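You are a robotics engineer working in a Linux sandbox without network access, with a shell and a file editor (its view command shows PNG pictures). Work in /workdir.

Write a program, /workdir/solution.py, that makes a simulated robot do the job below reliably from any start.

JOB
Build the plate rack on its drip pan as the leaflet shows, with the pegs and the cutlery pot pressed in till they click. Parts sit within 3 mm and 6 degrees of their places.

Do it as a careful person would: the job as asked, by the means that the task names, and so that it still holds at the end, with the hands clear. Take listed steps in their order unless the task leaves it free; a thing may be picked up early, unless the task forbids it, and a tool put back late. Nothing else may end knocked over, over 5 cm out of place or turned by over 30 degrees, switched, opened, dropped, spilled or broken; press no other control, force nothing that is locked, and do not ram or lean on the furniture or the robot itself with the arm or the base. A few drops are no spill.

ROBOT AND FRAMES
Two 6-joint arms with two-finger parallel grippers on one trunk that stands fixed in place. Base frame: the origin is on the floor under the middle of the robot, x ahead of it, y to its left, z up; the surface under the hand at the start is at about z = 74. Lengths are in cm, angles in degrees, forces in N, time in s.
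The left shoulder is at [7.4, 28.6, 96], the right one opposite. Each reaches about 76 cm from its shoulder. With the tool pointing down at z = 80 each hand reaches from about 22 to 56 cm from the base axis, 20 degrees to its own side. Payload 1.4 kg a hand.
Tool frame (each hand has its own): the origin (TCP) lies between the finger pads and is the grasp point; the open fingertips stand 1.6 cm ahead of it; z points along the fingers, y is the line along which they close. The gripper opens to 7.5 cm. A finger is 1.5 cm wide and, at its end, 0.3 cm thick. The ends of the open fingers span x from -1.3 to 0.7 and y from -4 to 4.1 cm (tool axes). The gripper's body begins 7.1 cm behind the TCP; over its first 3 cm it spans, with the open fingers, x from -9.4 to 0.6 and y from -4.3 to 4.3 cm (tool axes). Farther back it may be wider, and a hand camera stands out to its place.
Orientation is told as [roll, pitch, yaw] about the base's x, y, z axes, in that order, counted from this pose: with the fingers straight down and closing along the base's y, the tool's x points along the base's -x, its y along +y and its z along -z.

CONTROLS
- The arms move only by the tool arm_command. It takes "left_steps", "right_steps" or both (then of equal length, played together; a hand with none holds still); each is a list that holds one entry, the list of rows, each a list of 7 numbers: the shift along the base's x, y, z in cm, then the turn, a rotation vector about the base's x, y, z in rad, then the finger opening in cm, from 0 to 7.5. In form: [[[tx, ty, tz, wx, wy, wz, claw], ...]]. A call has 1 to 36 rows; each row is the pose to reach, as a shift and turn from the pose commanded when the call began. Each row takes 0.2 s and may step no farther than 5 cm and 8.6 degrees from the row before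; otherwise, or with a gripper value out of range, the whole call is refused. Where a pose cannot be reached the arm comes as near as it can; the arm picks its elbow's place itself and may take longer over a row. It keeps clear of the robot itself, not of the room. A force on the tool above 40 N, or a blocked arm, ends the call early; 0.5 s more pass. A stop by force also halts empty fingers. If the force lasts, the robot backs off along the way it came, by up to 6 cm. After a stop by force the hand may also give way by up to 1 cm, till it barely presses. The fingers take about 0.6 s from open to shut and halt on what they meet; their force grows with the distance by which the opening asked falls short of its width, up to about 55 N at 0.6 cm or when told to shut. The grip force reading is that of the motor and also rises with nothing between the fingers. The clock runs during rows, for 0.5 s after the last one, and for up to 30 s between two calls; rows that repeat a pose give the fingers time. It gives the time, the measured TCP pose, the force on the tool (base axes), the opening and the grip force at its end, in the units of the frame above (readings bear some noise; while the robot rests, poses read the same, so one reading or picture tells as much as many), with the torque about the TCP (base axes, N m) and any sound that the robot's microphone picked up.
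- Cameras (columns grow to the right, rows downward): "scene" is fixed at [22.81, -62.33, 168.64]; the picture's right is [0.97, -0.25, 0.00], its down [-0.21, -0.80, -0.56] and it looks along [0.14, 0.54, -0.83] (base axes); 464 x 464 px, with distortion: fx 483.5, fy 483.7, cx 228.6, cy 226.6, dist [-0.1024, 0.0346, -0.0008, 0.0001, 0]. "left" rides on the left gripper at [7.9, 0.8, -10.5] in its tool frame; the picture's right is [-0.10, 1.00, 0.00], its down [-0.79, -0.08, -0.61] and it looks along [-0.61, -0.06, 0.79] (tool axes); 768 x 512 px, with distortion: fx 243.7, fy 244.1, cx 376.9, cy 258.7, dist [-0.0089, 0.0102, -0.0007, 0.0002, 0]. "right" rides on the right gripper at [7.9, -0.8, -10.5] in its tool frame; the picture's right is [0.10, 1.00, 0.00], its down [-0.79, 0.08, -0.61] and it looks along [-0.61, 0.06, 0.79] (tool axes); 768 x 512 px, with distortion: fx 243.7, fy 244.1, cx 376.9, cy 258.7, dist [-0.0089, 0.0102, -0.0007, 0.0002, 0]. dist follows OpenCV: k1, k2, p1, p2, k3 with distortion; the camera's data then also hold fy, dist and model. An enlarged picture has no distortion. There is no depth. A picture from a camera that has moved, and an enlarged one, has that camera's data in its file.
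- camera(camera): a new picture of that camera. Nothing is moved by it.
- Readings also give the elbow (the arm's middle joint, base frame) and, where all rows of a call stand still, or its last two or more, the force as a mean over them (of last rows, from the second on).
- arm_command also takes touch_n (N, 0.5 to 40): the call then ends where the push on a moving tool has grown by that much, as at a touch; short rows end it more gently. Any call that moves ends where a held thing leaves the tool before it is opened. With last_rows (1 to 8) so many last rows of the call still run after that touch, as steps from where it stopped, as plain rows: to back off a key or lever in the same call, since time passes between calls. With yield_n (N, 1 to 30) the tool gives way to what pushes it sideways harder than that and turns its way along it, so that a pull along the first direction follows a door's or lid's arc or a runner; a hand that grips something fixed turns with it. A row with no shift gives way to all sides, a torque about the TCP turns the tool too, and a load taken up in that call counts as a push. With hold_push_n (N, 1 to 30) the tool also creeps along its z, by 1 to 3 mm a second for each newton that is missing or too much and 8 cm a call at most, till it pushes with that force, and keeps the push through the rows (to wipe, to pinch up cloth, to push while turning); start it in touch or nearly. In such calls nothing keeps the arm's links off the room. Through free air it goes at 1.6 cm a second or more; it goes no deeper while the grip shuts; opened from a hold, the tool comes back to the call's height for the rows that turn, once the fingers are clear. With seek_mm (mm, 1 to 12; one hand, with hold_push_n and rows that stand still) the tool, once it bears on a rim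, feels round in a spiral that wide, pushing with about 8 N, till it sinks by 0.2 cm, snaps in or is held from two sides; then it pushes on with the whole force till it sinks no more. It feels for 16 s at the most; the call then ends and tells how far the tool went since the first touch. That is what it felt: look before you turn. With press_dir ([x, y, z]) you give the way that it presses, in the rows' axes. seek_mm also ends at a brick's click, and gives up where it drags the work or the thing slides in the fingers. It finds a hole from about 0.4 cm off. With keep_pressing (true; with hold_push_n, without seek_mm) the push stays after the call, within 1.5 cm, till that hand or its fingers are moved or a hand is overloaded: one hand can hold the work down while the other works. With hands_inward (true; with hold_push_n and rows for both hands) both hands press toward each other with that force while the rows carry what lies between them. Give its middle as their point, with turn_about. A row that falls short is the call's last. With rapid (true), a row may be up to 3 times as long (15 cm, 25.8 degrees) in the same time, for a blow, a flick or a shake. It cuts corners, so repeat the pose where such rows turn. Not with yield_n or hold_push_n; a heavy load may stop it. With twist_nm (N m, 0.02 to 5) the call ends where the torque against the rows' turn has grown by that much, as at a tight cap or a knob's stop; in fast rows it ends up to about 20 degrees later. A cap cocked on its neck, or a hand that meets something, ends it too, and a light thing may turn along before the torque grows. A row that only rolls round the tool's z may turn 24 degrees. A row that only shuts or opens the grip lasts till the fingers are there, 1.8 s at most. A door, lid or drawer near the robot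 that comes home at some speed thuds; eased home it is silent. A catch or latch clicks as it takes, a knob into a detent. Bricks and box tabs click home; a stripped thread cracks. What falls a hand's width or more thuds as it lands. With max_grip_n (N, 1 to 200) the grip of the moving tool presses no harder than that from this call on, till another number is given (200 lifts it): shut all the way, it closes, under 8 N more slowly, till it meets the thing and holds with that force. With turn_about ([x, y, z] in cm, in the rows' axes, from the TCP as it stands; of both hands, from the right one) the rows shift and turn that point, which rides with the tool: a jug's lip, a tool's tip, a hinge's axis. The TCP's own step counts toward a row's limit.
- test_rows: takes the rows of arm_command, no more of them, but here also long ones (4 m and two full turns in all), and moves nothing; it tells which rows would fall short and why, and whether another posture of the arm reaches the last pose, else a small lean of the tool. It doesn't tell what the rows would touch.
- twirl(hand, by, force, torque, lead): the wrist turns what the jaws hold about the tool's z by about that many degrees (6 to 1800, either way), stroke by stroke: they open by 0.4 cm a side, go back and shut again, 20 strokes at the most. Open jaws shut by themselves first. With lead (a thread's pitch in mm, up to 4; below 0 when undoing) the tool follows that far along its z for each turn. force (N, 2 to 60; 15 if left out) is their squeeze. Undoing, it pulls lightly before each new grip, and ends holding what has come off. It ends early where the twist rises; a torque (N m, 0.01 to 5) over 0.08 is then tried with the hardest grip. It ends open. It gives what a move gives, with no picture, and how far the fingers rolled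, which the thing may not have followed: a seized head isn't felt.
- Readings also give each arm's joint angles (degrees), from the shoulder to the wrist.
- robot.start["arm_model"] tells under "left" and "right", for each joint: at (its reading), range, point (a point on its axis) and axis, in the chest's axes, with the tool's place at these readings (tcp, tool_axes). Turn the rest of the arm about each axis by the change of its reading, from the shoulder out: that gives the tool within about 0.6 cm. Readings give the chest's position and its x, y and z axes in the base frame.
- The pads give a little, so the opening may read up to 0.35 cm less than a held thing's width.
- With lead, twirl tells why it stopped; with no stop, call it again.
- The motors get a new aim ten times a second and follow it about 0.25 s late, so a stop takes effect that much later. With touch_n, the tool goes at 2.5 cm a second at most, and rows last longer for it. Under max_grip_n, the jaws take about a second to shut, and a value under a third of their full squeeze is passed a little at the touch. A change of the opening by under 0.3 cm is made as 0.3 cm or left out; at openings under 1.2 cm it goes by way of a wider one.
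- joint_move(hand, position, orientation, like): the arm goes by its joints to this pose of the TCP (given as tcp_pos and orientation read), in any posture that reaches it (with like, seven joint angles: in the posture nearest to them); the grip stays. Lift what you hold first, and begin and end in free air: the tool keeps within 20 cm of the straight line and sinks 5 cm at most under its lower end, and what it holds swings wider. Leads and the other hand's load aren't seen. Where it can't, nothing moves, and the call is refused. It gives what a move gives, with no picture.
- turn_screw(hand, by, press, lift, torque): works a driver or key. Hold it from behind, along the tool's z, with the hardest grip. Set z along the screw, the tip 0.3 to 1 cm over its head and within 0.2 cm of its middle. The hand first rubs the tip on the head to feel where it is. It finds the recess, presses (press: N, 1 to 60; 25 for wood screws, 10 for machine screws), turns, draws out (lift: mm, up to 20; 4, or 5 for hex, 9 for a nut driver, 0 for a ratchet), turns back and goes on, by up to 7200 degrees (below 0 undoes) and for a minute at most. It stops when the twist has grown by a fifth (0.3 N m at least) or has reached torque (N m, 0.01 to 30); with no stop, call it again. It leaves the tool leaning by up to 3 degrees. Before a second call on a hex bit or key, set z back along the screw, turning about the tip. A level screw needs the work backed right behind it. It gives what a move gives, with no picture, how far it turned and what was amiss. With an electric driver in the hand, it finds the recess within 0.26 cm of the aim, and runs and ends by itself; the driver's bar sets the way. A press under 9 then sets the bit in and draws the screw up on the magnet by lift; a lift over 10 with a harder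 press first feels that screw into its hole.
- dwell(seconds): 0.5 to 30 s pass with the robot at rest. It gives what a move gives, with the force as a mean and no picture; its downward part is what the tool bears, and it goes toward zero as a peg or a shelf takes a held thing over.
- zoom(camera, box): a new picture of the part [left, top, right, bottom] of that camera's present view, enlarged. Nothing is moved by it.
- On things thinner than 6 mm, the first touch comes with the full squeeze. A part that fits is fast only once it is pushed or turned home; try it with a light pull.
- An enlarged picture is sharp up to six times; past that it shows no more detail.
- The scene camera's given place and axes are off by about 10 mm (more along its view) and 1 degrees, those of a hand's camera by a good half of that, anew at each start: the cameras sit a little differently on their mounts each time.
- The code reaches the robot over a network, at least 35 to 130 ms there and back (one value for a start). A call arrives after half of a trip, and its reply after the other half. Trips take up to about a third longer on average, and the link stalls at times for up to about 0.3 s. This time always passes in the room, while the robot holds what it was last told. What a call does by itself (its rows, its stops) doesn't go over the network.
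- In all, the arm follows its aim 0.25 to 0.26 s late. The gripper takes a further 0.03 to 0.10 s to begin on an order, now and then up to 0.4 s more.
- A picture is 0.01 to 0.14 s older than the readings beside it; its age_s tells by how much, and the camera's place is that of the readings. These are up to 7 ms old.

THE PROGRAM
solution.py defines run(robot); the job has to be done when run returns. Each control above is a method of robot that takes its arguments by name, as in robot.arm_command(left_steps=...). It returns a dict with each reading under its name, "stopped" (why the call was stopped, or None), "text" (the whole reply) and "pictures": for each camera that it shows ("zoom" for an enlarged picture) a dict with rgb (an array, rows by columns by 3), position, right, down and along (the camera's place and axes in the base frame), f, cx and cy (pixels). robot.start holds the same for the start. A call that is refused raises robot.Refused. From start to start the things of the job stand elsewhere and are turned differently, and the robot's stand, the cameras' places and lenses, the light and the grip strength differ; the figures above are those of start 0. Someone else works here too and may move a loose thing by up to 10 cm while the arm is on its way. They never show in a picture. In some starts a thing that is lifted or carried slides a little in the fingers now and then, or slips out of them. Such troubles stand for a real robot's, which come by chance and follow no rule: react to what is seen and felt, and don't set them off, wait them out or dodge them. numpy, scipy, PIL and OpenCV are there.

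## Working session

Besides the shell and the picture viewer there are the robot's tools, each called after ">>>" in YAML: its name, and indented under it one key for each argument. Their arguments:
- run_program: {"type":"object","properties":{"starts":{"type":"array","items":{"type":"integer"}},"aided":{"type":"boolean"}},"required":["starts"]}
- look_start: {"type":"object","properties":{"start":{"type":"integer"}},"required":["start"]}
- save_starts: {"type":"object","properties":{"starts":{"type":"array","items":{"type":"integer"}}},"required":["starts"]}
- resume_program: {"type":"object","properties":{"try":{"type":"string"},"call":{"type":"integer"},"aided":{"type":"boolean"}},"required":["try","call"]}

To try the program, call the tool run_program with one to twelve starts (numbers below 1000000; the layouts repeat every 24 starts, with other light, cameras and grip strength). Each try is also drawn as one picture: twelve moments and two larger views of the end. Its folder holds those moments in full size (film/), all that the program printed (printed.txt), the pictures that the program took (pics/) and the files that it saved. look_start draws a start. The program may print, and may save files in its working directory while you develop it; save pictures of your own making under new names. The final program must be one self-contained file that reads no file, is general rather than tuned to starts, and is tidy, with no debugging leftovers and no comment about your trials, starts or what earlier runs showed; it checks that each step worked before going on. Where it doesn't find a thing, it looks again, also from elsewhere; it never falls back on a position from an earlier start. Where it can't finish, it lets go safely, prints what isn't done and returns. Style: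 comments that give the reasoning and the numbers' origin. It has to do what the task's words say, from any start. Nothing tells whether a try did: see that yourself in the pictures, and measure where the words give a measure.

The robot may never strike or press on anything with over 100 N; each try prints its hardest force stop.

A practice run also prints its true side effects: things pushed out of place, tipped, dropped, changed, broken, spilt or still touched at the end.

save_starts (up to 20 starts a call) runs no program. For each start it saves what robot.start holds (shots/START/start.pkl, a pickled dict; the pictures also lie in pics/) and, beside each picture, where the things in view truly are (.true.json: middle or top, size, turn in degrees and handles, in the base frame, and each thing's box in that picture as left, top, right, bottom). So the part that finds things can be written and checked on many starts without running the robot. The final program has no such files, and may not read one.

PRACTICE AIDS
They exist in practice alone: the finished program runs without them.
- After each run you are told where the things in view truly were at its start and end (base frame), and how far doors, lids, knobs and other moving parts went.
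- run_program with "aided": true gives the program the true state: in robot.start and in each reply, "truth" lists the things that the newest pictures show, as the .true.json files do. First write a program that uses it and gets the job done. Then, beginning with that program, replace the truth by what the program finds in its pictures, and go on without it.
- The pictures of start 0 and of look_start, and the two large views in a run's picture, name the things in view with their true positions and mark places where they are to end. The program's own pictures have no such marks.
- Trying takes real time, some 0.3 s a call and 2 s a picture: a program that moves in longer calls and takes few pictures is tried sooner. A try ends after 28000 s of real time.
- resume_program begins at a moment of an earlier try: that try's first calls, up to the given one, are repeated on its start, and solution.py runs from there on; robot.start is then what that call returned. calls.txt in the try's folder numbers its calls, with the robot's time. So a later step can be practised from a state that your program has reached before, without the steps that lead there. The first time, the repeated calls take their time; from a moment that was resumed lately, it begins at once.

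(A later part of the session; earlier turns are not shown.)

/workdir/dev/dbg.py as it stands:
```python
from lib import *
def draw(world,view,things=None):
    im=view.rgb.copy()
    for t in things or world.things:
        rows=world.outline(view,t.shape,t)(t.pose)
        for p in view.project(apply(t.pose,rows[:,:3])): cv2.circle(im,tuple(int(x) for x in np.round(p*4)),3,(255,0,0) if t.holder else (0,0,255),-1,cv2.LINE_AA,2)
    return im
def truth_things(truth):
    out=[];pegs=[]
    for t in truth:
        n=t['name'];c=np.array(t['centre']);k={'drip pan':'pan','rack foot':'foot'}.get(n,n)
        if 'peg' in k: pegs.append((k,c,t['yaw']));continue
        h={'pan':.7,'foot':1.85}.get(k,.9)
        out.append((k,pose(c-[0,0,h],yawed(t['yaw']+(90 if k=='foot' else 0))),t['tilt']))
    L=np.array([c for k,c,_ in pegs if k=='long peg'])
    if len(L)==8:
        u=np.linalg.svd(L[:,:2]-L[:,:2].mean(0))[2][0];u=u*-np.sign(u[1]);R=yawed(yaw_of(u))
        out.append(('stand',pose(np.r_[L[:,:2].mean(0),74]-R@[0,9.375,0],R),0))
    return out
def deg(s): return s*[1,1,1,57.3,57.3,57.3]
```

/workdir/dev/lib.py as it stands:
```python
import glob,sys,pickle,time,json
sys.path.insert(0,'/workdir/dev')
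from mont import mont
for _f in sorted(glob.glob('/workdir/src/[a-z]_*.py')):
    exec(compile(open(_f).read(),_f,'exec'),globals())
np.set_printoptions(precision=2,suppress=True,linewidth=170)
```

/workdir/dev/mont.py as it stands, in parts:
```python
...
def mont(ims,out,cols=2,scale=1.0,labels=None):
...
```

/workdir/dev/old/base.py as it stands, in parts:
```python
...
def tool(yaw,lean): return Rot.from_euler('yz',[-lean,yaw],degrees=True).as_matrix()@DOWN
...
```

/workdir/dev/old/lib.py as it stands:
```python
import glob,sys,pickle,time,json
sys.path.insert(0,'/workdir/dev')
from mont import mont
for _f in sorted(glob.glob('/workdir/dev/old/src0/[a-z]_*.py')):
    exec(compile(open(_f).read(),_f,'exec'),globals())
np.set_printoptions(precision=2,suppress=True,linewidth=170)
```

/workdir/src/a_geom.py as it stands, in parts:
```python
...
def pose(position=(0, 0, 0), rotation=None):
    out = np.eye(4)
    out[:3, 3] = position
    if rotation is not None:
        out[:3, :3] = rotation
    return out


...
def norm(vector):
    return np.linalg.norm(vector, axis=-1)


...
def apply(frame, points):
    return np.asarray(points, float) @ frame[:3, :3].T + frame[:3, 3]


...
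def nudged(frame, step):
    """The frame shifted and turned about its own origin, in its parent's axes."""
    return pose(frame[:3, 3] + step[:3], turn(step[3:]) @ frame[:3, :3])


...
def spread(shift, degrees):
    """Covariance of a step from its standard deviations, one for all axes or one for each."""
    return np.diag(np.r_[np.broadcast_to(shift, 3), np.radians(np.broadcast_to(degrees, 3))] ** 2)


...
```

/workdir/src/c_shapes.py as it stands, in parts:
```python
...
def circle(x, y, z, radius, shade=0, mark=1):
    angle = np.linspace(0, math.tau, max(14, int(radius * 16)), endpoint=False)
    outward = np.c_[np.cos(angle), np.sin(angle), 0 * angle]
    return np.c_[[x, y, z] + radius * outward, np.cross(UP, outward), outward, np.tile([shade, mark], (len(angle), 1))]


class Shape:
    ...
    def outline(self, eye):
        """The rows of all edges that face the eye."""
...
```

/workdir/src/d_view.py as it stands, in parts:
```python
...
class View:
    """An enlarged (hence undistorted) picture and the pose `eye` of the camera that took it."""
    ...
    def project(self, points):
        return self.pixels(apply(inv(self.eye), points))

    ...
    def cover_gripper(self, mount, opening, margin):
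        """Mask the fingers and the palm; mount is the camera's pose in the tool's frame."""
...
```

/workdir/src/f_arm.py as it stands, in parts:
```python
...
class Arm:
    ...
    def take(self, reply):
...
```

>>> run_program:
  starts: [0,1,2,3,4,5,6,7,8,9,10,11]
  aided: true

```text
start 0: the program ran to its end; ended at 56 s after 45 calls; force stops 0; side effects: none; picture: runs/013_start0/film.png
truly, at the start (base frame, cm): drip pan middle [32.4, 5.2, 74.7], turned 178.0 degrees; rack foot middle [31.0, 22.2, 76.6], turned -90.0 degrees; rack foot middle [31.0, 27.4, 76.6], turned -90.0 degrees; plain rail middle [35.0, 32.8, 75.7], turned 0.0 degrees; plain rail middle [35.0, 38.4, 75.7], turned 0.0 degrees; green rail middle [36.8, 51.5, 75.4], turned -152.0 degrees; long peg middle [47.5, -22.0, 80.7], turned -90.0 degrees; long peg middle [47.5, -28.0, 80.7], turned -90.0 degrees; long peg middle [47.5, -34.0, 80.7], turned -90.0 degrees; long peg middle [47.5, -40.0, 80.7], turned -90.0 degrees; long peg middle [41.3, -22.0, 80.7], turned -90.0 degrees; long peg middle [41.3, -28.0, 80.7], turned -90.0 degrees; long peg middle [41.3, -34.0, 80.7], turned -90.0 degrees; long peg middle [41.3, -40.0, 80.7], turned -90.0 degrees; short peg middle [35.0, -22.0, 78.7], turned -90.0 degrees; short peg middle [35.0, -28.0, 78.7], turned -90.0 degrees
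truly, at the end (base frame, cm): drip pan middle [32.4, 5.2, 74.7], turned 178.0 degrees; rack foot middle [31.0, 22.2, 76.6], turned -90.0 degrees; rack foot middle [31.0, 27.4, 76.6], turned -90.0 degrees; plain rail middle [35.0, 32.8, 75.7], turned 0.0 degrees; plain rail middle [35.0, 38.4, 75.7], turned 0.0 degrees; green rail middle [36.8, 51.5, 75.4], turned -152.0 degrees; long peg middle [47.5, -22.0, 80.7], turned -90.0 degrees; long peg middle [47.5, -28.0, 80.7], turned -90.0 degrees; long peg middle [47.5, -34.0, 80.7], turned -90.0 degrees; long peg middle [47.5, -40.0, 80.7], turned -90.0 degrees; long peg middle [41.3, -22.0, 80.7], turned -90.0 degrees; long peg middle [41.3, -28.0, 80.7], turned -90.0 degrees; long peg middle [41.3, -34.0, 80.7], turned -90.0 degrees; long peg middle [41.3, -40.0, 80.7], turned -90.0 degrees; short peg middle [35.0, -22.0, 78.7], turned -90.0 degrees; short peg middle [35.0, -28.0, 78.7], turned -90.0 degrees

start 1: the program ran to its end; ended at 59 s after 46 calls; force stops 0; side effects: none; picture: runs/013_start1/film.png
truly, at the start (base frame, cm): drip pan middle [36.7, 11.6, 74.7], turned -90.0 degrees; rack foot middle [38.1, 32.8, 76.6], turned -89.0 degrees; rack foot middle [38.0, 38.0, 76.6], turned -89.0 degrees; plain rail middle [41.8, 43.5, 75.7], turned 1.0 degrees; plain rail middle [41.7, 49.1, 75.7], turned 1.0 degrees; green rail middle [43.5, 59.8, 75.4], turned 16.0 degrees; long peg middle [53.5, -10.2, 80.7], turned -89.0 degrees; long peg middle [53.6, -16.2, 80.7], turned -89.0 degrees; long peg middle [53.8, -22.2, 80.7], turned -89.0 degrees; long peg middle [53.9, -28.2, 80.7], turned -89.0 degrees; long peg middle [47.3, -10.4, 80.7], turned -89.0 degrees; long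 peg middle [47.5, -16.4, 80.7], turned -89.0 degrees; long peg middle [47.6, -22.4, 80.7], turned -89.0 degrees; long peg middle [47.7, -28.4, 80.7], turned -89.0 degrees; short peg middle [41.0, -10.5, 78.7], turned -89.0 degrees; short peg middle [41.2, -16.5, 78.7], turned -89.0 degrees
truly, at the end (base frame, cm): drip pan middle [36.7, 11.6, 74.7], turned -90.0 degrees; rack foot middle [38.1, 32.8, 76.6], turned -89.0 degrees; rack foot middle [38.0, 38.0, 76.6], turned -89.0 degrees; plain rail middle [41.8, 43.5, 75.7], turned 1.0 degrees; plain rail middle [41.7, 49.1, 75.7], turned 1.0 degrees; green rail middle [43.5, 59.8, 75.4], turned 16.0 degrees; long peg middle [53.5, -10.2, 80.7], turned -89.0 degrees; long peg middle [53.6, -16.2, 80.7], turned -89.0 degrees; long peg middle [53.8, -22.2, 80.7], turned -89.0 degrees; long peg middle [53.9, -28.2, 80.7], turned -89.0 degrees; long peg middle [47.3, -10.4, 80.7], turned -89.0 degrees; long peg middle [47.5, -16.4, 80.7], turned -89.0 degrees; long peg middle [47.6, -22.4, 80.7], turned -89.0 degrees; long peg middle [47.7, -28.4, 80.7], turned -89.0 degrees; short peg middle [41.0, -10.5, 78.7], turned -89.0 degrees; short peg middle [41.2, -16.5, 78.7], turned -89.0 degrees

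start 2: the program ran to its end; ended at 58 s after 46 calls; force stops 0; side effects: none; picture: runs/013_start2/film.png
truly, at the start (base frame, cm): drip pan middle [45.2, 10.7, 74.7], turned -90.0 degrees; rack foot middle [30.8, 31.2, 76.6], turned 92.0 degrees; rack foot middle [35.1, 36.4, 76.6], turned -87.0 degrees; plain rail middle [44.0, 42.2, 75.7], turned 2.0 degrees; plain rail middle [44.4, 49.5, 75.7], turned 172.0 degrees; green rail middle [37.6, 63.9, 74.9], turned -23.0 degrees; long peg middle [53.7, -14.8, 80.7], turned -94.0 degrees; long peg middle [53.3, -20.8, 80.7], turned -94.0 degrees; long peg middle [52.9, -26.8, 80.7], turned -94.0 degrees; long peg middle [52.4, -32.8, 80.7], turned -94.0 degrees; long peg middle [47.5, -14.4, 80.7], turned -94.0 degrees; long peg middle [47.1, -20.4, 80.7], turned -94.0 degrees; long peg middle [46.7, -26.4, 80.7], turned -94.0 degrees; long peg middle [46.3, -32.3, 80.7], turned -94.0 degrees; short peg middle [41.2, -13.9, 78.7], turned -94.0 degrees; short peg middle [40.8, -19.9, 78.7], turned -94.0 degrees
truly, at the end (base frame, cm): drip pan middle [45.2, 10.7, 74.7], turned -90.0 degrees; rack foot middle [30.8, 31.2, 76.6], turned 92.0 degrees; rack foot middle [35.1, 36.4, 76.6], turned -87.0 degrees; plain rail middle [44.0, 42.2, 75.7], turned 2.0 degrees; plain rail middle [44.4, 49.5, 75.7], turned 172.0 degrees; green rail middle [37.6, 63.9, 74.9], turned -23.0 degrees; long peg middle [53.7, -14.8, 80.7], turned -94.0 degrees; long peg middle [53.3, -20.8, 80.7], turned -94.0 degrees; long peg middle [52.9, -26.8, 80.7], turned -94.0 degrees; long peg middle [52.4, -32.8, 80.7], turned -94.0 degrees; long peg middle [47.5, -14.4, 80.7], turned -94.0 degrees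; long peg middle [47.1, -20.4, 80.7], turned -94.0 degrees; long peg middle [46.7, -26.4, 80.7], turned -94.0 degrees; long peg middle [46.3, -32.3, 80.7], turned -94.0 degrees; short peg middle [41.2, -13.9, 78.7], turned -94.0 degrees; short peg middle [40.8, -19.9, 78.7], turned -94.0 degrees

start 3: the program ran to its end; ended at 56 s after 46 calls; force stops 0; side effects: none; picture: runs/013_start3/film.png
truly, at the start (base frame, cm): drip pan middle [44.7, 2.4, 74.7], turned -170.0 degrees; rack foot middle [39.2, 23.3, 76.3], turned 83.0 degrees; rack foot middle [40.4, 32.6, 76.6], turned -90.0 degrees; plain rail middle [44.4, 38.0, 75.7], turned 0.0 degrees; plain rail middle [44.4, 43.6, 75.7], turned 0.0 degrees; green rail middle [57.3, 58.1, 74.9], turned 167.0 degrees; long peg middle [57.5, -17.0, 80.7], turned -90.0 degrees; long peg middle [57.5, -23.0, 80.7], turned -90.0 degrees; long peg middle [57.5, -29.0, 80.7], turned -90.0 degrees; long peg middle [57.5, -35.0, 80.7], turned -90.0 degrees; long peg middle [51.3, -17.0, 80.7], turned -90.0 degrees; long peg middle [51.3, -23.0, 80.7], turned -90.0 degrees; long peg middle [51.3, -29.0, 80.7], turned -90.0 degrees; long peg middle [51.3, -35.0, 80.7], turned -90.0 degrees; short peg middle [45.0, -17.0, 78.7], turned -90.0 degrees; short peg middle [45.0, -23.0, 78.7], turned -90.0 degrees
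truly, at the end (base frame, cm): drip pan middle [44.7, 2.4, 74.7], turned -170.0 degrees; rack foot middle [39.2, 23.3, 76.3], turned 83.0 degrees; rack foot middle [40.4, 32.6, 76.6], turned -90.0 degrees; plain rail middle [44.4, 38.0, 75.7], turned 0.0 degrees; plain rail middle [44.4, 43.6, 75.7], turned 0.0 degrees; green rail middle [57.3, 58.1, 74.9], turned 167.0 degrees; long peg middle [57.5, -17.0, 80.7], turned -90.0 degrees; long peg middle [57.5, -23.0, 80.7], turned -90.0 degrees; long peg middle [57.5, -29.0, 80.7], turned -90.0 degrees; long peg middle [57.5, -35.0, 80.7], turned -90.0 degrees; long peg middle [51.3, -17.0, 80.7], turned -90.0 degrees; long peg middle [51.3, -23.0, 80.7], turned -90.0 degrees; long peg middle [51.3, -29.0, 80.7], turned -90.0 degrees; long peg middle [51.3, -35.0, 80.7], turned -90.0 degrees; short peg middle [45.0, -17.0, 78.7], turned -90.0 degrees; short peg middle [45.0, -23.0, 78.7], turned -90.0 degrees

start 4: the program ran to its end; ended at 56 s after 46 calls; force stops 0; side effects: none; picture: runs/013_start4/film.png
truly, at the start (base frame, cm): drip pan middle [44.7, 15.4, 74.7], turned -85.0 degrees; rack foot middle [34.0, 36.3, 76.6], turned -89.0 degrees; rack foot middle [33.9, 41.5, 76.6], turned -89.0 degrees; plain rail middle [37.9, 46.9, 75.7], turned 1.0 degrees; plain rail middle [47.8, 70.3, 74.9], turned -2.0 degrees; green rail middle [41.2, 56.8, 75.7], turned 22.0 degrees; long peg middle [53.0, -7.4, 80.7], turned -85.0 degrees; long peg middle [53.5, -13.4, 80.7], turned -85.0 degrees; long peg middle [54.0, -19.4, 80.7], turned -85.0 degrees; long peg middle [54.5, -25.4, 80.7], turned -85.0 degrees; long peg middle [46.8, -7.9, 80.7], turned -85.0 degrees; long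 peg middle [47.3, -13.9, 80.7], turned -85.0 degrees; long peg middle [47.8, -19.9, 80.7], turned -85.0 degrees; long peg middle [48.3, -25.9, 80.7], turned -85.0 degrees; short peg middle [40.5, -8.4, 78.7], turned -85.0 degrees; short peg middle [41.0, -14.4, 78.7], turned -85.0 degrees
truly, at the end (base frame, cm): drip pan middle [44.7, 15.4, 74.7], turned -85.0 degrees; rack foot middle [34.0, 36.3, 76.6], turned -89.0 degrees; rack foot middle [33.9, 41.5, 76.6], turned -89.0 degrees; plain rail middle [37.9, 46.9, 75.7], turned 1.0 degrees; plain rail middle [47.8, 70.3, 74.9], turned -2.0 degrees; green rail middle [41.2, 56.8, 75.7], turned 22.0 degrees; long peg middle [53.0, -7.4, 80.7], turned -85.0 degrees; long peg middle [53.5, -13.4, 80.7], turned -85.0 degrees; long peg middle [54.0, -19.4, 80.7], turned -85.0 degrees; long peg middle [54.5, -25.4, 80.7], turned -85.0 degrees; long peg middle [46.8, -7.9, 80.7], turned -85.0 degrees; long peg middle [47.3, -13.9, 80.7], turned -85.0 degrees; long peg middle [47.8, -19.9, 80.7], turned -85.0 degrees; long peg middle [48.3, -25.9, 80.7], turned -85.0 degrees; short peg middle [40.5, -8.4, 78.7], turned -85.0 degrees; short peg middle [41.0, -14.4, 78.7], turned -85.0 degrees

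start 5: the program ran to its end; ended at 55 s after 45 calls; force stops 0; side effects: none; picture: runs/013_start5/film.png
truly, at the start (base frame, cm): drip pan middle [36.5, 6.0, 74.7], turned -90.0 degrees; rack foot middle [19.0, 9.9, 75.8], turned 162.0 degrees; rack foot middle [29.1, 32.3, 76.6], turned -91.0 degrees; plain rail middle [33.2, 37.6, 75.7], turned -1.0 degrees; plain rail middle [33.3, 43.2, 75.7], turned -1.0 degrees; green rail middle [33.4, 48.8, 75.7], turned -1.0 degrees; long peg middle [47.3, -16.4, 80.7], turned -90.0 degrees; long peg middle [47.3, -22.4, 80.7], turned -90.0 degrees; long peg middle [47.3, -28.4, 80.7], turned -90.0 degrees; long peg middle [47.4, -34.4, 80.7], turned -90.0 degrees; long peg middle [41.1, -16.4, 80.7], turned -90.0 degrees; long peg middle [41.1, -22.4, 80.7], turned -90.0 degrees; long peg middle [41.1, -28.4, 80.7], turned -90.0 degrees; long peg middle [41.2, -34.4, 80.7], turned -90.0 degrees; short peg middle [34.8, -16.5, 78.7], turned -90.0 degrees; short peg middle [34.8, -22.5, 78.7], turned -90.0 degrees
truly, at the end (base frame, cm): drip pan middle [36.5, 6.0, 74.7], turned -90.0 degrees; rack foot middle [19.0, 9.9, 75.8], turned 162.0 degrees; rack foot middle [29.1, 32.3, 76.6], turned -91.0 degrees; plain rail middle [33.2, 37.6, 75.7], turned -1.0 degrees; plain rail middle [33.3, 43.2, 75.7], turned -1.0 degrees; green rail middle [33.4, 48.8, 75.7], turned -1.0 degrees; long peg middle [47.3, -16.4, 80.7], turned -90.0 degrees; long peg middle [47.3, -22.4, 80.7], turned -90.0 degrees; long peg middle [47.3, -28.4, 80.7], turned -90.0 degrees; long peg middle [47.4, -34.4, 80.7], turned -90.0 degrees; long peg middle [41.1, -16.4, 80.7], turned -90.0 degrees; long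 peg middle [41.1, -22.4, 80.7], turned -90.0 degrees; long peg middle [41.1, -28.4, 80.7], turned -90.0 degrees; long peg middle [41.2, -34.4, 80.7], turned -90.0 degrees; short peg middle [34.8, -16.5, 78.7], turned -90.0 degrees; short peg middle [34.8, -22.5, 78.7], turned -90.0 degrees

start 6: the program ran to its end; ended at 59 s after 46 calls; force stops 0; side effects: none; picture: runs/013_start6/film.png
truly, at the start (base frame, cm): drip pan middle [49.1, 6.5, 74.7], turned -98.0 degrees; rack foot middle [46.0, 27.2, 76.6], turned -90.0 degrees; rack foot middle [46.0, 32.4, 76.6], turned -90.0 degrees; plain rail middle [50.0, 37.8, 75.7], turned 0.0 degrees; plain rail middle [50.0, 43.4, 75.7], turned 0.0 degrees; green rail middle [49.7, 54.5, 74.9], turned 179.0 degrees; long peg middle [63.7, -16.9, 80.7], turned -88.0 degrees; long peg middle [63.9, -22.9, 80.7], turned -88.0 degrees; long peg middle [64.1, -28.9, 80.7], turned -88.0 degrees; long peg middle [64.3, -34.8, 80.7], turned -88.0 degrees; long peg middle [57.5, -17.1, 80.7], turned -88.0 degrees; long peg middle [57.7, -23.1, 80.7], turned -88.0 degrees; long peg middle [57.9, -29.1, 80.7], turned -88.0 degrees; long peg middle [58.1, -35.1, 80.7], turned -88.0 degrees; short peg middle [51.2, -17.3, 78.7], turned -88.0 degrees; short peg middle [51.4, -23.3, 78.7], turned -88.0 degrees
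truly, at the end (base frame, cm): drip pan middle [49.1, 6.5, 74.7], turned -98.0 degrees; rack foot middle [46.0, 27.2, 76.6], turned -90.0 degrees; rack foot middle [46.0, 32.4, 76.6], turned -90.0 degrees; plain rail middle [50.0, 37.8, 75.7], turned 0.0 degrees; plain rail middle [50.0, 43.4, 75.7], turned 0.0 degrees; green rail middle [49.7, 54.5, 74.9], turned 179.0 degrees; long peg middle [63.7, -16.9, 80.7], turned -88.0 degrees; long peg middle [63.9, -22.9, 80.7], turned -88.0 degrees; long peg middle [64.1, -28.9, 80.7], turned -88.0 degrees; long peg middle [64.3, -34.8, 80.7], turned -88.0 degrees; long peg middle [57.5, -17.1, 80.7], turned -88.0 degrees; long peg middle [57.7, -23.1, 80.7], turned -88.0 degrees; long peg middle [57.9, -29.1, 80.7], turned -88.0 degrees; long peg middle [58.1, -35.1, 80.7], turned -88.0 degrees; short peg middle [51.2, -17.3, 78.7], turned -88.0 degrees; short peg middle [51.4, -23.3, 78.7], turned -88.0 degrees

start 7: the program ran to its end; ended at 56 s after 45 calls; force stops 0; side effects: none; picture: runs/013_start7/film.png
truly, at the start (base frame, cm): drip pan middle [49.8, 4.6, 74.7], turned -7.0 degrees; rack foot middle [42.5, 22.8, 76.2], turned -85.0 degrees; rack foot middle [47.2, 56.4, 75.8], turned 70.0 degrees; plain rail middle [55.7, 36.4, 75.7], turned 174.0 degrees; plain rail middle [50.0, 43.4, 75.7], turned 0.0 degrees; green rail middle [50.0, 49.0, 75.7], turned 0.0 degrees; long peg middle [64.0, -18.6, 80.7], turned -91.0 degrees; long peg middle [64.0, -24.6, 80.7], turned -91.0 degrees; long peg middle [63.9, -30.6, 80.7], turned -91.0 degrees; long peg middle [63.8, -36.6, 80.7], turned -91.0 degrees; long peg middle [57.8, -18.6, 80.7], turned -91.0 degrees; long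 peg middle [57.8, -24.6, 80.7], turned -91.0 degrees; long peg middle [57.7, -30.6, 80.7], turned -91.0 degrees; long peg middle [57.6, -36.6, 80.7], turned -91.0 degrees; short peg middle [51.5, -18.5, 78.7], turned -91.0 degrees; short peg middle [51.5, -24.5, 78.7], turned -91.0 degrees
truly, at the end (base frame, cm): drip pan middle [49.8, 4.6, 74.7], turned -7.0 degrees; rack foot middle [42.5, 22.8, 76.2], turned -85.0 degrees; rack foot middle [47.2, 56.4, 75.8], turned 70.0 degrees; plain rail middle [55.7, 36.4, 75.7], turned 174.0 degrees; plain rail middle [50.0, 43.4, 75.7], turned 0.0 degrees; green rail middle [50.0, 49.0, 75.7], turned 0.0 degrees; long peg middle [64.0, -18.6, 80.7], turned -91.0 degrees; long peg middle [64.0, -24.6, 80.7], turned -91.0 degrees; long peg middle [63.9, -30.6, 80.7], turned -91.0 degrees; long peg middle [63.8, -36.6, 80.7], turned -91.0 degrees; long peg middle [57.8, -18.6, 80.7], turned -91.0 degrees; long peg middle [57.8, -24.6, 80.7], turned -91.0 degrees; long peg middle [57.7, -30.6, 80.7], turned -91.0 degrees; long peg middle [57.6, -36.6, 80.7], turned -91.0 degrees; short peg middle [51.5, -18.5, 78.7], turned -91.0 degrees; short peg middle [51.5, -24.5, 78.7], turned -91.0 degrees

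start 8: the program ran to its end; ended at 58 s after 46 calls; force stops 0; side effects: none; picture: runs/013_start8/film.png
truly, at the start (base frame, cm): drip pan middle [50.5, 11.5, 74.7], turned -90.0 degrees; rack foot middle [45.4, 32.3, 76.6], turned -90.0 degrees; rack foot middle [45.4, 37.5, 76.6], turned -90.0 degrees; plain rail middle [49.4, 42.9, 75.7], turned 0.0 degrees; plain rail middle [49.4, 48.5, 75.7], turned 0.0 degrees; green rail middle [49.4, 54.1, 75.7], turned 0.0 degrees; long peg middle [63.5, -12.1, 80.7], turned -91.0 degrees; long peg middle [63.4, -18.1, 80.7], turned -91.0 degrees; long peg middle [63.3, -24.1, 80.7], turned -91.0 degrees; long peg middle [63.2, -30.1, 80.7], turned -91.0 degrees; long peg middle [57.3, -12.1, 80.7], turned -91.0 degrees; long peg middle [57.2, -18.1, 80.7], turned -91.0 degrees; long peg middle [57.1, -24.1, 80.7], turned -91.0 degrees; long peg middle [57.0, -30.1, 80.7], turned -91.0 degrees; short peg middle [51.0, -12.0, 78.7], turned -91.0 degrees; short peg middle [50.9, -18.0, 78.7], turned -91.0 degrees
truly, at the end (base frame, cm): drip pan middle [50.5, 11.5, 74.7], turned -90.0 degrees; rack foot middle [45.4, 32.3, 76.6], turned -90.0 degrees; rack foot middle [45.4, 37.5, 76.6], turned -90.0 degrees; plain rail middle [49.4, 42.9, 75.7], turned 0.0 degrees; plain rail middle [49.4, 48.5, 75.7], turned 0.0 degrees; green rail middle [49.4, 54.1, 75.7], turned 0.0 degrees; long peg middle [63.5, -12.1, 80.7], turned -91.0 degrees; long peg middle [63.4, -18.1, 80.7], turned -91.0 degrees; long peg middle [63.3, -24.1, 80.7], turned -91.0 degrees; long peg middle [63.2, -30.1, 80.7], turned -91.0 degrees; long peg middle [57.3, -12.1, 80.7], turned -91.0 degrees; long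 peg middle [57.2, -18.1, 80.7], turned -91.0 degrees; long peg middle [57.1, -24.1, 80.7], turned -91.0 degrees; long peg middle [57.0, -30.1, 80.7], turned -91.0 degrees; short peg middle [51.0, -12.0, 78.7], turned -91.0 degrees; short peg middle [50.9, -18.0, 78.7], turned -91.0 degrees

start 9: the program ran to its end; ended at 57 s after 46 calls; force stops 0; side effects: none; picture: runs/013_start9/film.png
truly, at the start (base frame, cm): drip pan middle [42.7, 13.4, 74.7], turned -12.0 degrees; rack foot middle [38.9, 42.1, 76.6], turned -95.0 degrees; rack foot middle [50.9, 33.0, 75.8], turned -96.0 degrees; plain rail middle [43.9, 52.2, 75.7], turned -5.0 degrees; plain rail middle [44.4, 57.8, 75.7], turned -5.0 degrees; green rail middle [50.6, 66.3, 75.4], turned 0.0 degrees; long peg middle [58.5, -9.0, 80.7], turned -92.0 degrees; long peg middle [58.3, -15.0, 80.7], turned -92.0 degrees; long peg middle [58.1, -21.0, 80.7], turned -92.0 degrees; long peg middle [57.8, -27.0, 80.7], turned -92.0 degrees; long peg middle [52.3, -8.8, 80.7], turned -92.0 degrees; long peg middle [52.1, -14.8, 80.7], turned -92.0 degrees; long peg middle [51.9, -20.8, 80.7], turned -92.0 degrees; long peg middle [51.6, -26.8, 80.7], turned -92.0 degrees; short peg middle [46.0, -8.6, 78.7], turned -92.0 degrees; short peg middle [45.8, -14.6, 78.7], turned -92.0 degrees
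truly, at the end (base frame, cm): drip pan middle [42.7, 13.4, 74.7], turned -12.0 degrees; rack foot middle [38.9, 42.1, 76.6], turned -95.0 degrees; rack foot middle [50.9, 33.0, 75.8], turned -96.0 degrees; plain rail middle [43.9, 52.2, 75.7], turned -5.0 degrees; plain rail middle [44.4, 57.8, 75.7], turned -5.0 degrees; green rail middle [50.6, 66.3, 75.4], turned 0.0 degrees; long peg middle [58.5, -9.0, 80.7], turned -92.0 degrees; long peg middle [58.3, -15.0, 80.7], turned -92.0 degrees; long peg middle [58.1, -21.0, 80.7], turned -92.0 degrees; long peg middle [57.8, -27.0, 80.7], turned -92.0 degrees; long peg middle [52.3, -8.8, 80.7], turned -92.0 degrees; long peg middle [52.1, -14.8, 80.7], turned -92.0 degrees; long peg middle [51.9, -20.8, 80.7], turned -92.0 degrees; long peg middle [51.6, -26.8, 80.7], turned -92.0 degrees; short peg middle [46.0, -8.6, 78.7], turned -92.0 degrees; short peg middle [45.8, -14.6, 78.7], turned -92.0 degrees

start 10: the program ran to its end; ended at 54 s after 45 calls; force stops 0; side effects: none; picture: runs/013_start10/film.png
truly, at the start (base frame, cm): drip pan middle [41.3, -4.3, 74.7], turned -93.0 degrees; rack foot middle [37.4, 17.7, 76.6], turned -87.0 degrees; rack foot middle [37.2, 22.9, 76.6], turned -87.0 degrees; plain rail middle [41.0, 28.5, 75.7], turned 3.0 degrees; plain rail middle [40.7, 34.1, 75.7], turned 3.0 degrees; green rail middle [43.6, 47.3, 75.4], turned -26.0 degrees; long peg middle [53.7, -28.8, 80.7], turned -91.0 degrees; long peg middle [53.6, -34.8, 80.7], turned -91.0 degrees; long peg middle [53.5, -40.8, 80.7], turned -91.0 degrees; long peg middle [53.4, -46.8, 80.7], turned -91.0 degrees; long peg middle [47.5, -28.8, 80.7], turned -91.0 degrees; long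 peg middle [47.4, -34.8, 80.7], turned -91.0 degrees; long peg middle [47.3, -40.7, 80.7], turned -91.0 degrees; long peg middle [47.2, -46.7, 80.7], turned -91.0 degrees; short peg middle [41.2, -28.7, 78.7], turned -91.0 degrees; short peg middle [41.1, -34.7, 78.7], turned -91.0 degrees
truly, at the end (base frame, cm): drip pan middle [41.3, -4.3, 74.7], turned -93.0 degrees; rack foot middle [37.4, 17.7, 76.6], turned -87.0 degrees; rack foot middle [37.2, 22.9, 76.6], turned -87.0 degrees; plain rail middle [41.0, 28.5, 75.7], turned 3.0 degrees; plain rail middle [40.7, 34.1, 75.7], turned 3.0 degrees; green rail middle [43.6, 47.3, 75.4], turned -26.0 degrees; long peg middle [53.7, -28.8, 80.7], turned -91.0 degrees; long peg middle [53.6, -34.8, 80.7], turned -91.0 degrees; long peg middle [53.5, -40.8, 80.7], turned -91.0 degrees; long peg middle [53.4, -46.8, 80.7], turned -91.0 degrees; long peg middle [47.5, -28.8, 80.7], turned -91.0 degrees; long peg middle [47.4, -34.8, 80.7], turned -91.0 degrees; long peg middle [47.3, -40.7, 80.7], turned -91.0 degrees; long peg middle [47.2, -46.7, 80.7], turned -91.0 degrees; short peg middle [41.2, -28.7, 78.7], turned -91.0 degrees; short peg middle [41.1, -34.7, 78.7], turned -91.0 degrees

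start 11: the program ran to its end; ended at 57 s after 46 calls; force stops 0; side effects: none; picture: runs/013_start11/film.png
truly, at the start (base frame, cm): drip pan middle [48.7, 10.0, 74.7], turned -90.0 degrees; rack foot middle [41.0, 32.2, 76.6], turned -90.0 degrees; rack foot middle [58.5, 63.0, 75.8], turned -95.0 degrees; plain rail middle [49.1, 38.1, 75.7], turned 3.0 degrees; plain rail middle [56.5, 46.7, 75.7], turned -168.0 degrees; green rail middle [45.0, 54.0, 75.7], turned 0.0 degrees; long peg middle [57.5, -12.0, 80.7], turned -90.0 degrees; long peg middle [57.5, -18.0, 80.7], turned -90.0 degrees; long peg middle [57.5, -24.0, 80.7], turned -90.0 degrees; long peg middle [57.5, -30.0, 80.7], turned -90.0 degrees; long peg middle [51.3, -12.0, 80.7], turned -90.0 degrees; long peg middle [51.3, -18.0, 80.7], turned -90.0 degrees; long peg middle [51.3, -24.0, 80.7], turned -90.0 degrees; long peg middle [51.3, -30.0, 80.7], turned -90.0 degrees; short peg middle [45.0, -12.0, 78.7], turned -90.0 degrees; short peg middle [45.0, -18.0, 78.7], turned -90.0 degrees
truly, at the end (base frame, cm): drip pan middle [48.7, 10.0, 74.7], turned -90.0 degrees; rack foot middle [41.0, 32.2, 76.6], turned -90.0 degrees; rack foot middle [58.5, 63.0, 75.8], turned -95.0 degrees; plain rail middle [49.1, 38.1, 75.7], turned 3.0 degrees; plain rail middle [56.5, 46.7, 75.7], turned -168.0 degrees; green rail middle [45.0, 54.0, 75.7], turned 0.0 degrees; long peg middle [57.5, -12.0, 80.7], turned -90.0 degrees; long peg middle [57.5, -18.0, 80.7], turned -90.0 degrees; long peg middle [57.5, -24.0, 80.7], turned -90.0 degrees; long peg middle [57.5, -30.0, 80.7], turned -90.0 degrees; long peg middle [51.3, -12.0, 80.7], turned -90.0 degrees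; long peg middle [51.3, -18.0, 80.7], turned -90.0 degrees; long peg middle [51.3, -24.0, 80.7], turned -90.0 degrees; long peg middle [51.3, -30.0, 80.7], turned -90.0 degrees; short peg middle [45.0, -12.0, 78.7], turned -90.0 degrees; short peg middle [45.0, -18.0, 78.7], turned -90.0 degrees
```

```bash
cd /workdir && cat > dev/surv.py <<'E'
from dbg import *
class Fake:
    def __init__(s,start): s.start=start;s.pic=None
    def zoom(s,**k): return {'pictures':{'zoom':s.pic}}
def load(start,run='013'):
    D=pickle.load(open(f'/workdir/runs/{run}_start{start}/survey.pkl','rb'))
    for v in D['views']: v['pic']['rgb']=cv2.imdecode(v['pic']['rgb'],1)
    return D
def visit(job,robot,v):
    arm=getattr(job,v['side']);arm.take(v['reply']);robot.pic=v['pic'];return arm
E
python - <<'E'
import sys;sys.path.insert(0,'/workdir/dev')
from surv import *
D=load(7)
mont([v['pic']['rgb'] for v in D['views']],'tmp/a.png',5,0.48,[v['side'][0]+str(v['st']) for v in D['views']])
E
```

```text
(no output)
```

View /workdir/tmp/a.png

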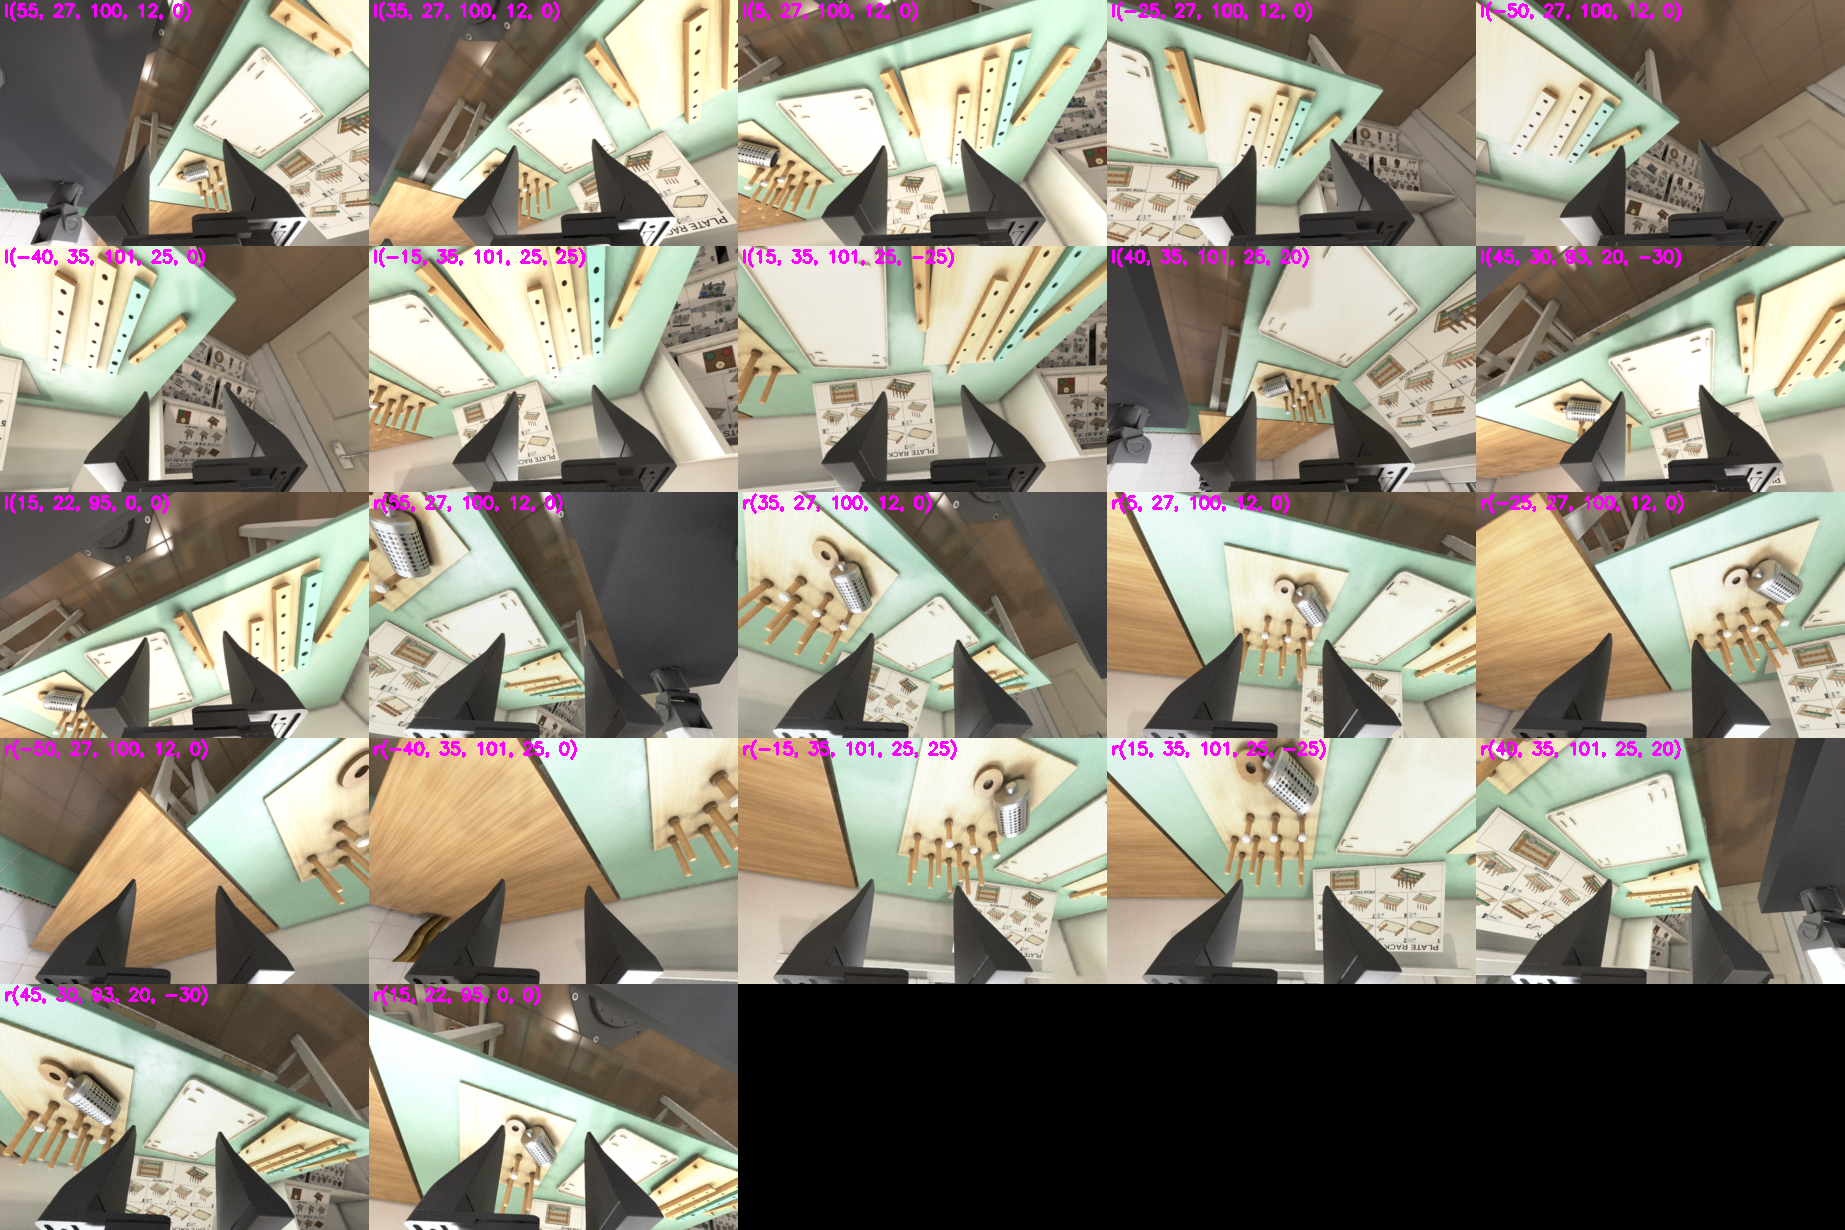

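```bash
cd /workdir && grep -n "look" runs/010_start1/log.txt | grep "fo" | head -12 | cut -c1-120; python - <<'E'
import sys;sys.path.insert(0,'/workdir/dev')
from dbg import *
def raw(r,n): return cv2.imdecode(pickle.load(open(f'/workdir/runs/{r}/look/{n:04d}.pkl','rb'))['pic']['rgb'],1)
import os
print(sorted(os.listdir('runs/010_start1/look'))[:44:2])
E
```

```text
1:  [3] look r pa+70/70:1.41 st+60/45:0.37 fo+73/57:0.32 fo+69/54:0.10
2:  [5] look r pa+66/66:0.10 st+59/42:0.12 fo+77/63:0.10 fo+69/49:0.03
3:  [7] look r pa+69/69:0.33 st+61/50:0.06 fo+70/37:0.18 fo+68/68:0.11 pl+81/76:0.11
4:  [9] look r pa+66/66:0.21 st+57/38:0.07 fo+68/45:0.06 fo+65/44:0.14 pl-61/30:0.30
5:  [12] look l pa+75/75:0.64 st+67/54:0.13 fo+58/49:0.13 fo+73/73:0.06
6:  [14] look l pa+77/77:0.13 st+63/54:0.11 fo+70/47:0.06 fo+71/50:0.10 pl+75/80:0.06 pl+78/82:0.25 gr+79/79:0.10
8:  [18] look l pa+76/76:0.13 st+60/55:0.08 fo+62/62:0.09
10:  [20] look l pa+79/79:0.25 fo+54/48:0.03 fo+56/34:0.11 pl+81/83:0.05 pl+84/86:0.30 gr+75/78:0.57
11:  [23] look l pa+80/80:0.02 fo+56/45:0.13 fo+58/40:0.06 pl+83/92:0.04 pl+85/85:0.01
12:  [26] look l pa+81/81:0.02 fo+62/42:0.08 pl+84/90:0.02 pl+86/91:0.02 fo*+51/38:0.21
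14:  [28] look l pa+74/74:0.20 st+59/55:0.07 fo*+60/36:0.04
15:  [30] look l pa+74/74:0.03 st+57/52:0.08 fo*+61/37:0.02
['0003.jpg', '0005.jpg', '0007.jpg', '0009.jpg', '0012.jpg', '0014.jpg', '0016.jpg', '0018.jpg', '0020.jpg', '0023.jpg', '0026.jpg', '0028.jpg', '0030.jpg', '0036.jpg', '0043.jpg', '0050.jpg', '0057.jpg', '0064.jpg', '0069.jpg', '0072.jpg', '0074.jpg', '0077.jpg']
```

```bash
cd /workdir && cat > dev/crop.py <<'E'
from dbg import *
def snap(run,n):
    S=pickle.load(open(glob.glob(f'/workdir/runs/{run}')[0]+f'/look/{n:04d}.pkl','rb'));w=S['post'];arm=[m for m in w.members[:2] if m.side==S['side']][0]
    for a in w.members[:2]:
        if not hasattr(a,'load'): a.load=np.zeros(6)
    pic=dict(S['pic']);pic['rgb']=cv2.imdecode(pic['rgb'],1);v=View(pic,arm.eye);v.cover_gripper(arm.mount,arm.width,.2)
    return w,arm,v
def crop(w,v,t,frame,centre,half,size=420,shape=None,dots=True):
    c=v.project(apply(frame,centre));h=half*v.f/apply(inv(v.eye)@frame,centre)[2];k=size/2/h
    im=cv2.warpAffine(v.rgb,np.array([[k,0,size/2-k*c[0]],[0,k,size/2-k*c[1]]]),(size,size),flags=cv2.INTER_CUBIC)
    rows=w.outline(v,shape or t.shape,t)(frame)
    if dots:
        for p in (v.project(apply(frame,rows[:,:3]))-c)*k+size/2: cv2.circle(im,tuple(int(x) for x in np.round(p*4)),5,(0,0,255),-1,cv2.LINE_AA,2)
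    return im
def refit(w,v,t,shape=None,cov=spread(.15,1)):
    f=v.fit(w.outline(v,shape or t.shape,t),t.pose,cov)
    return (nudged(t.pose,f.step),f) if f else (t.pose,None)
E
python - <<'E'
import sys;sys.path.insert(0,'/workdir/dev')
from crop import *
ims=[]
for n in (20,23,26,77):
    w,arm,v=snap('010_start1',n);t=min([t for t in w.things if t.kind=='foot'],key=lambda t:norm(t.pose[:3,3]-arm.tool[:3,3]));t.shape=SHAPES['foot']
    T,f=refit(w,v,t,cov=spread(.3,1));print(f.support,f.marks)
    x=max((-7.5,7.5),key=lambda x:-apply(inv(v.eye)@T,(x,0,2))[1])
    ims.append(crop(w,v,t,T,(x,0,2),3))
for r,n in (('010_start1',274),('010_start1',351),('012_start1',17),('012_start1',56)):
    w,arm,v=snap(r,n);t=[t for t in w.things if t.holder][0];T,f=refit(w,v,t);print(f.support,f.marks)
    ims.append(crop(w,v,t,T,(0,0,-.5),2.2))
mont(ims,'tmp/a.png',4,1)
E
```

```text
0.5433106246388478 0.5171475388251865
0.5934499042469861 0.4490631425539881
0.5469157222851002 0.3873064078992235
0.5824880911847518 0.4269668088299668
0.6743223184801725 0.6011713086826795
0.6986701599263101 0.5997642127115488
0.7392129122677554 0.6059615764238921
0.8480773712333308 0.6931144311580233
```

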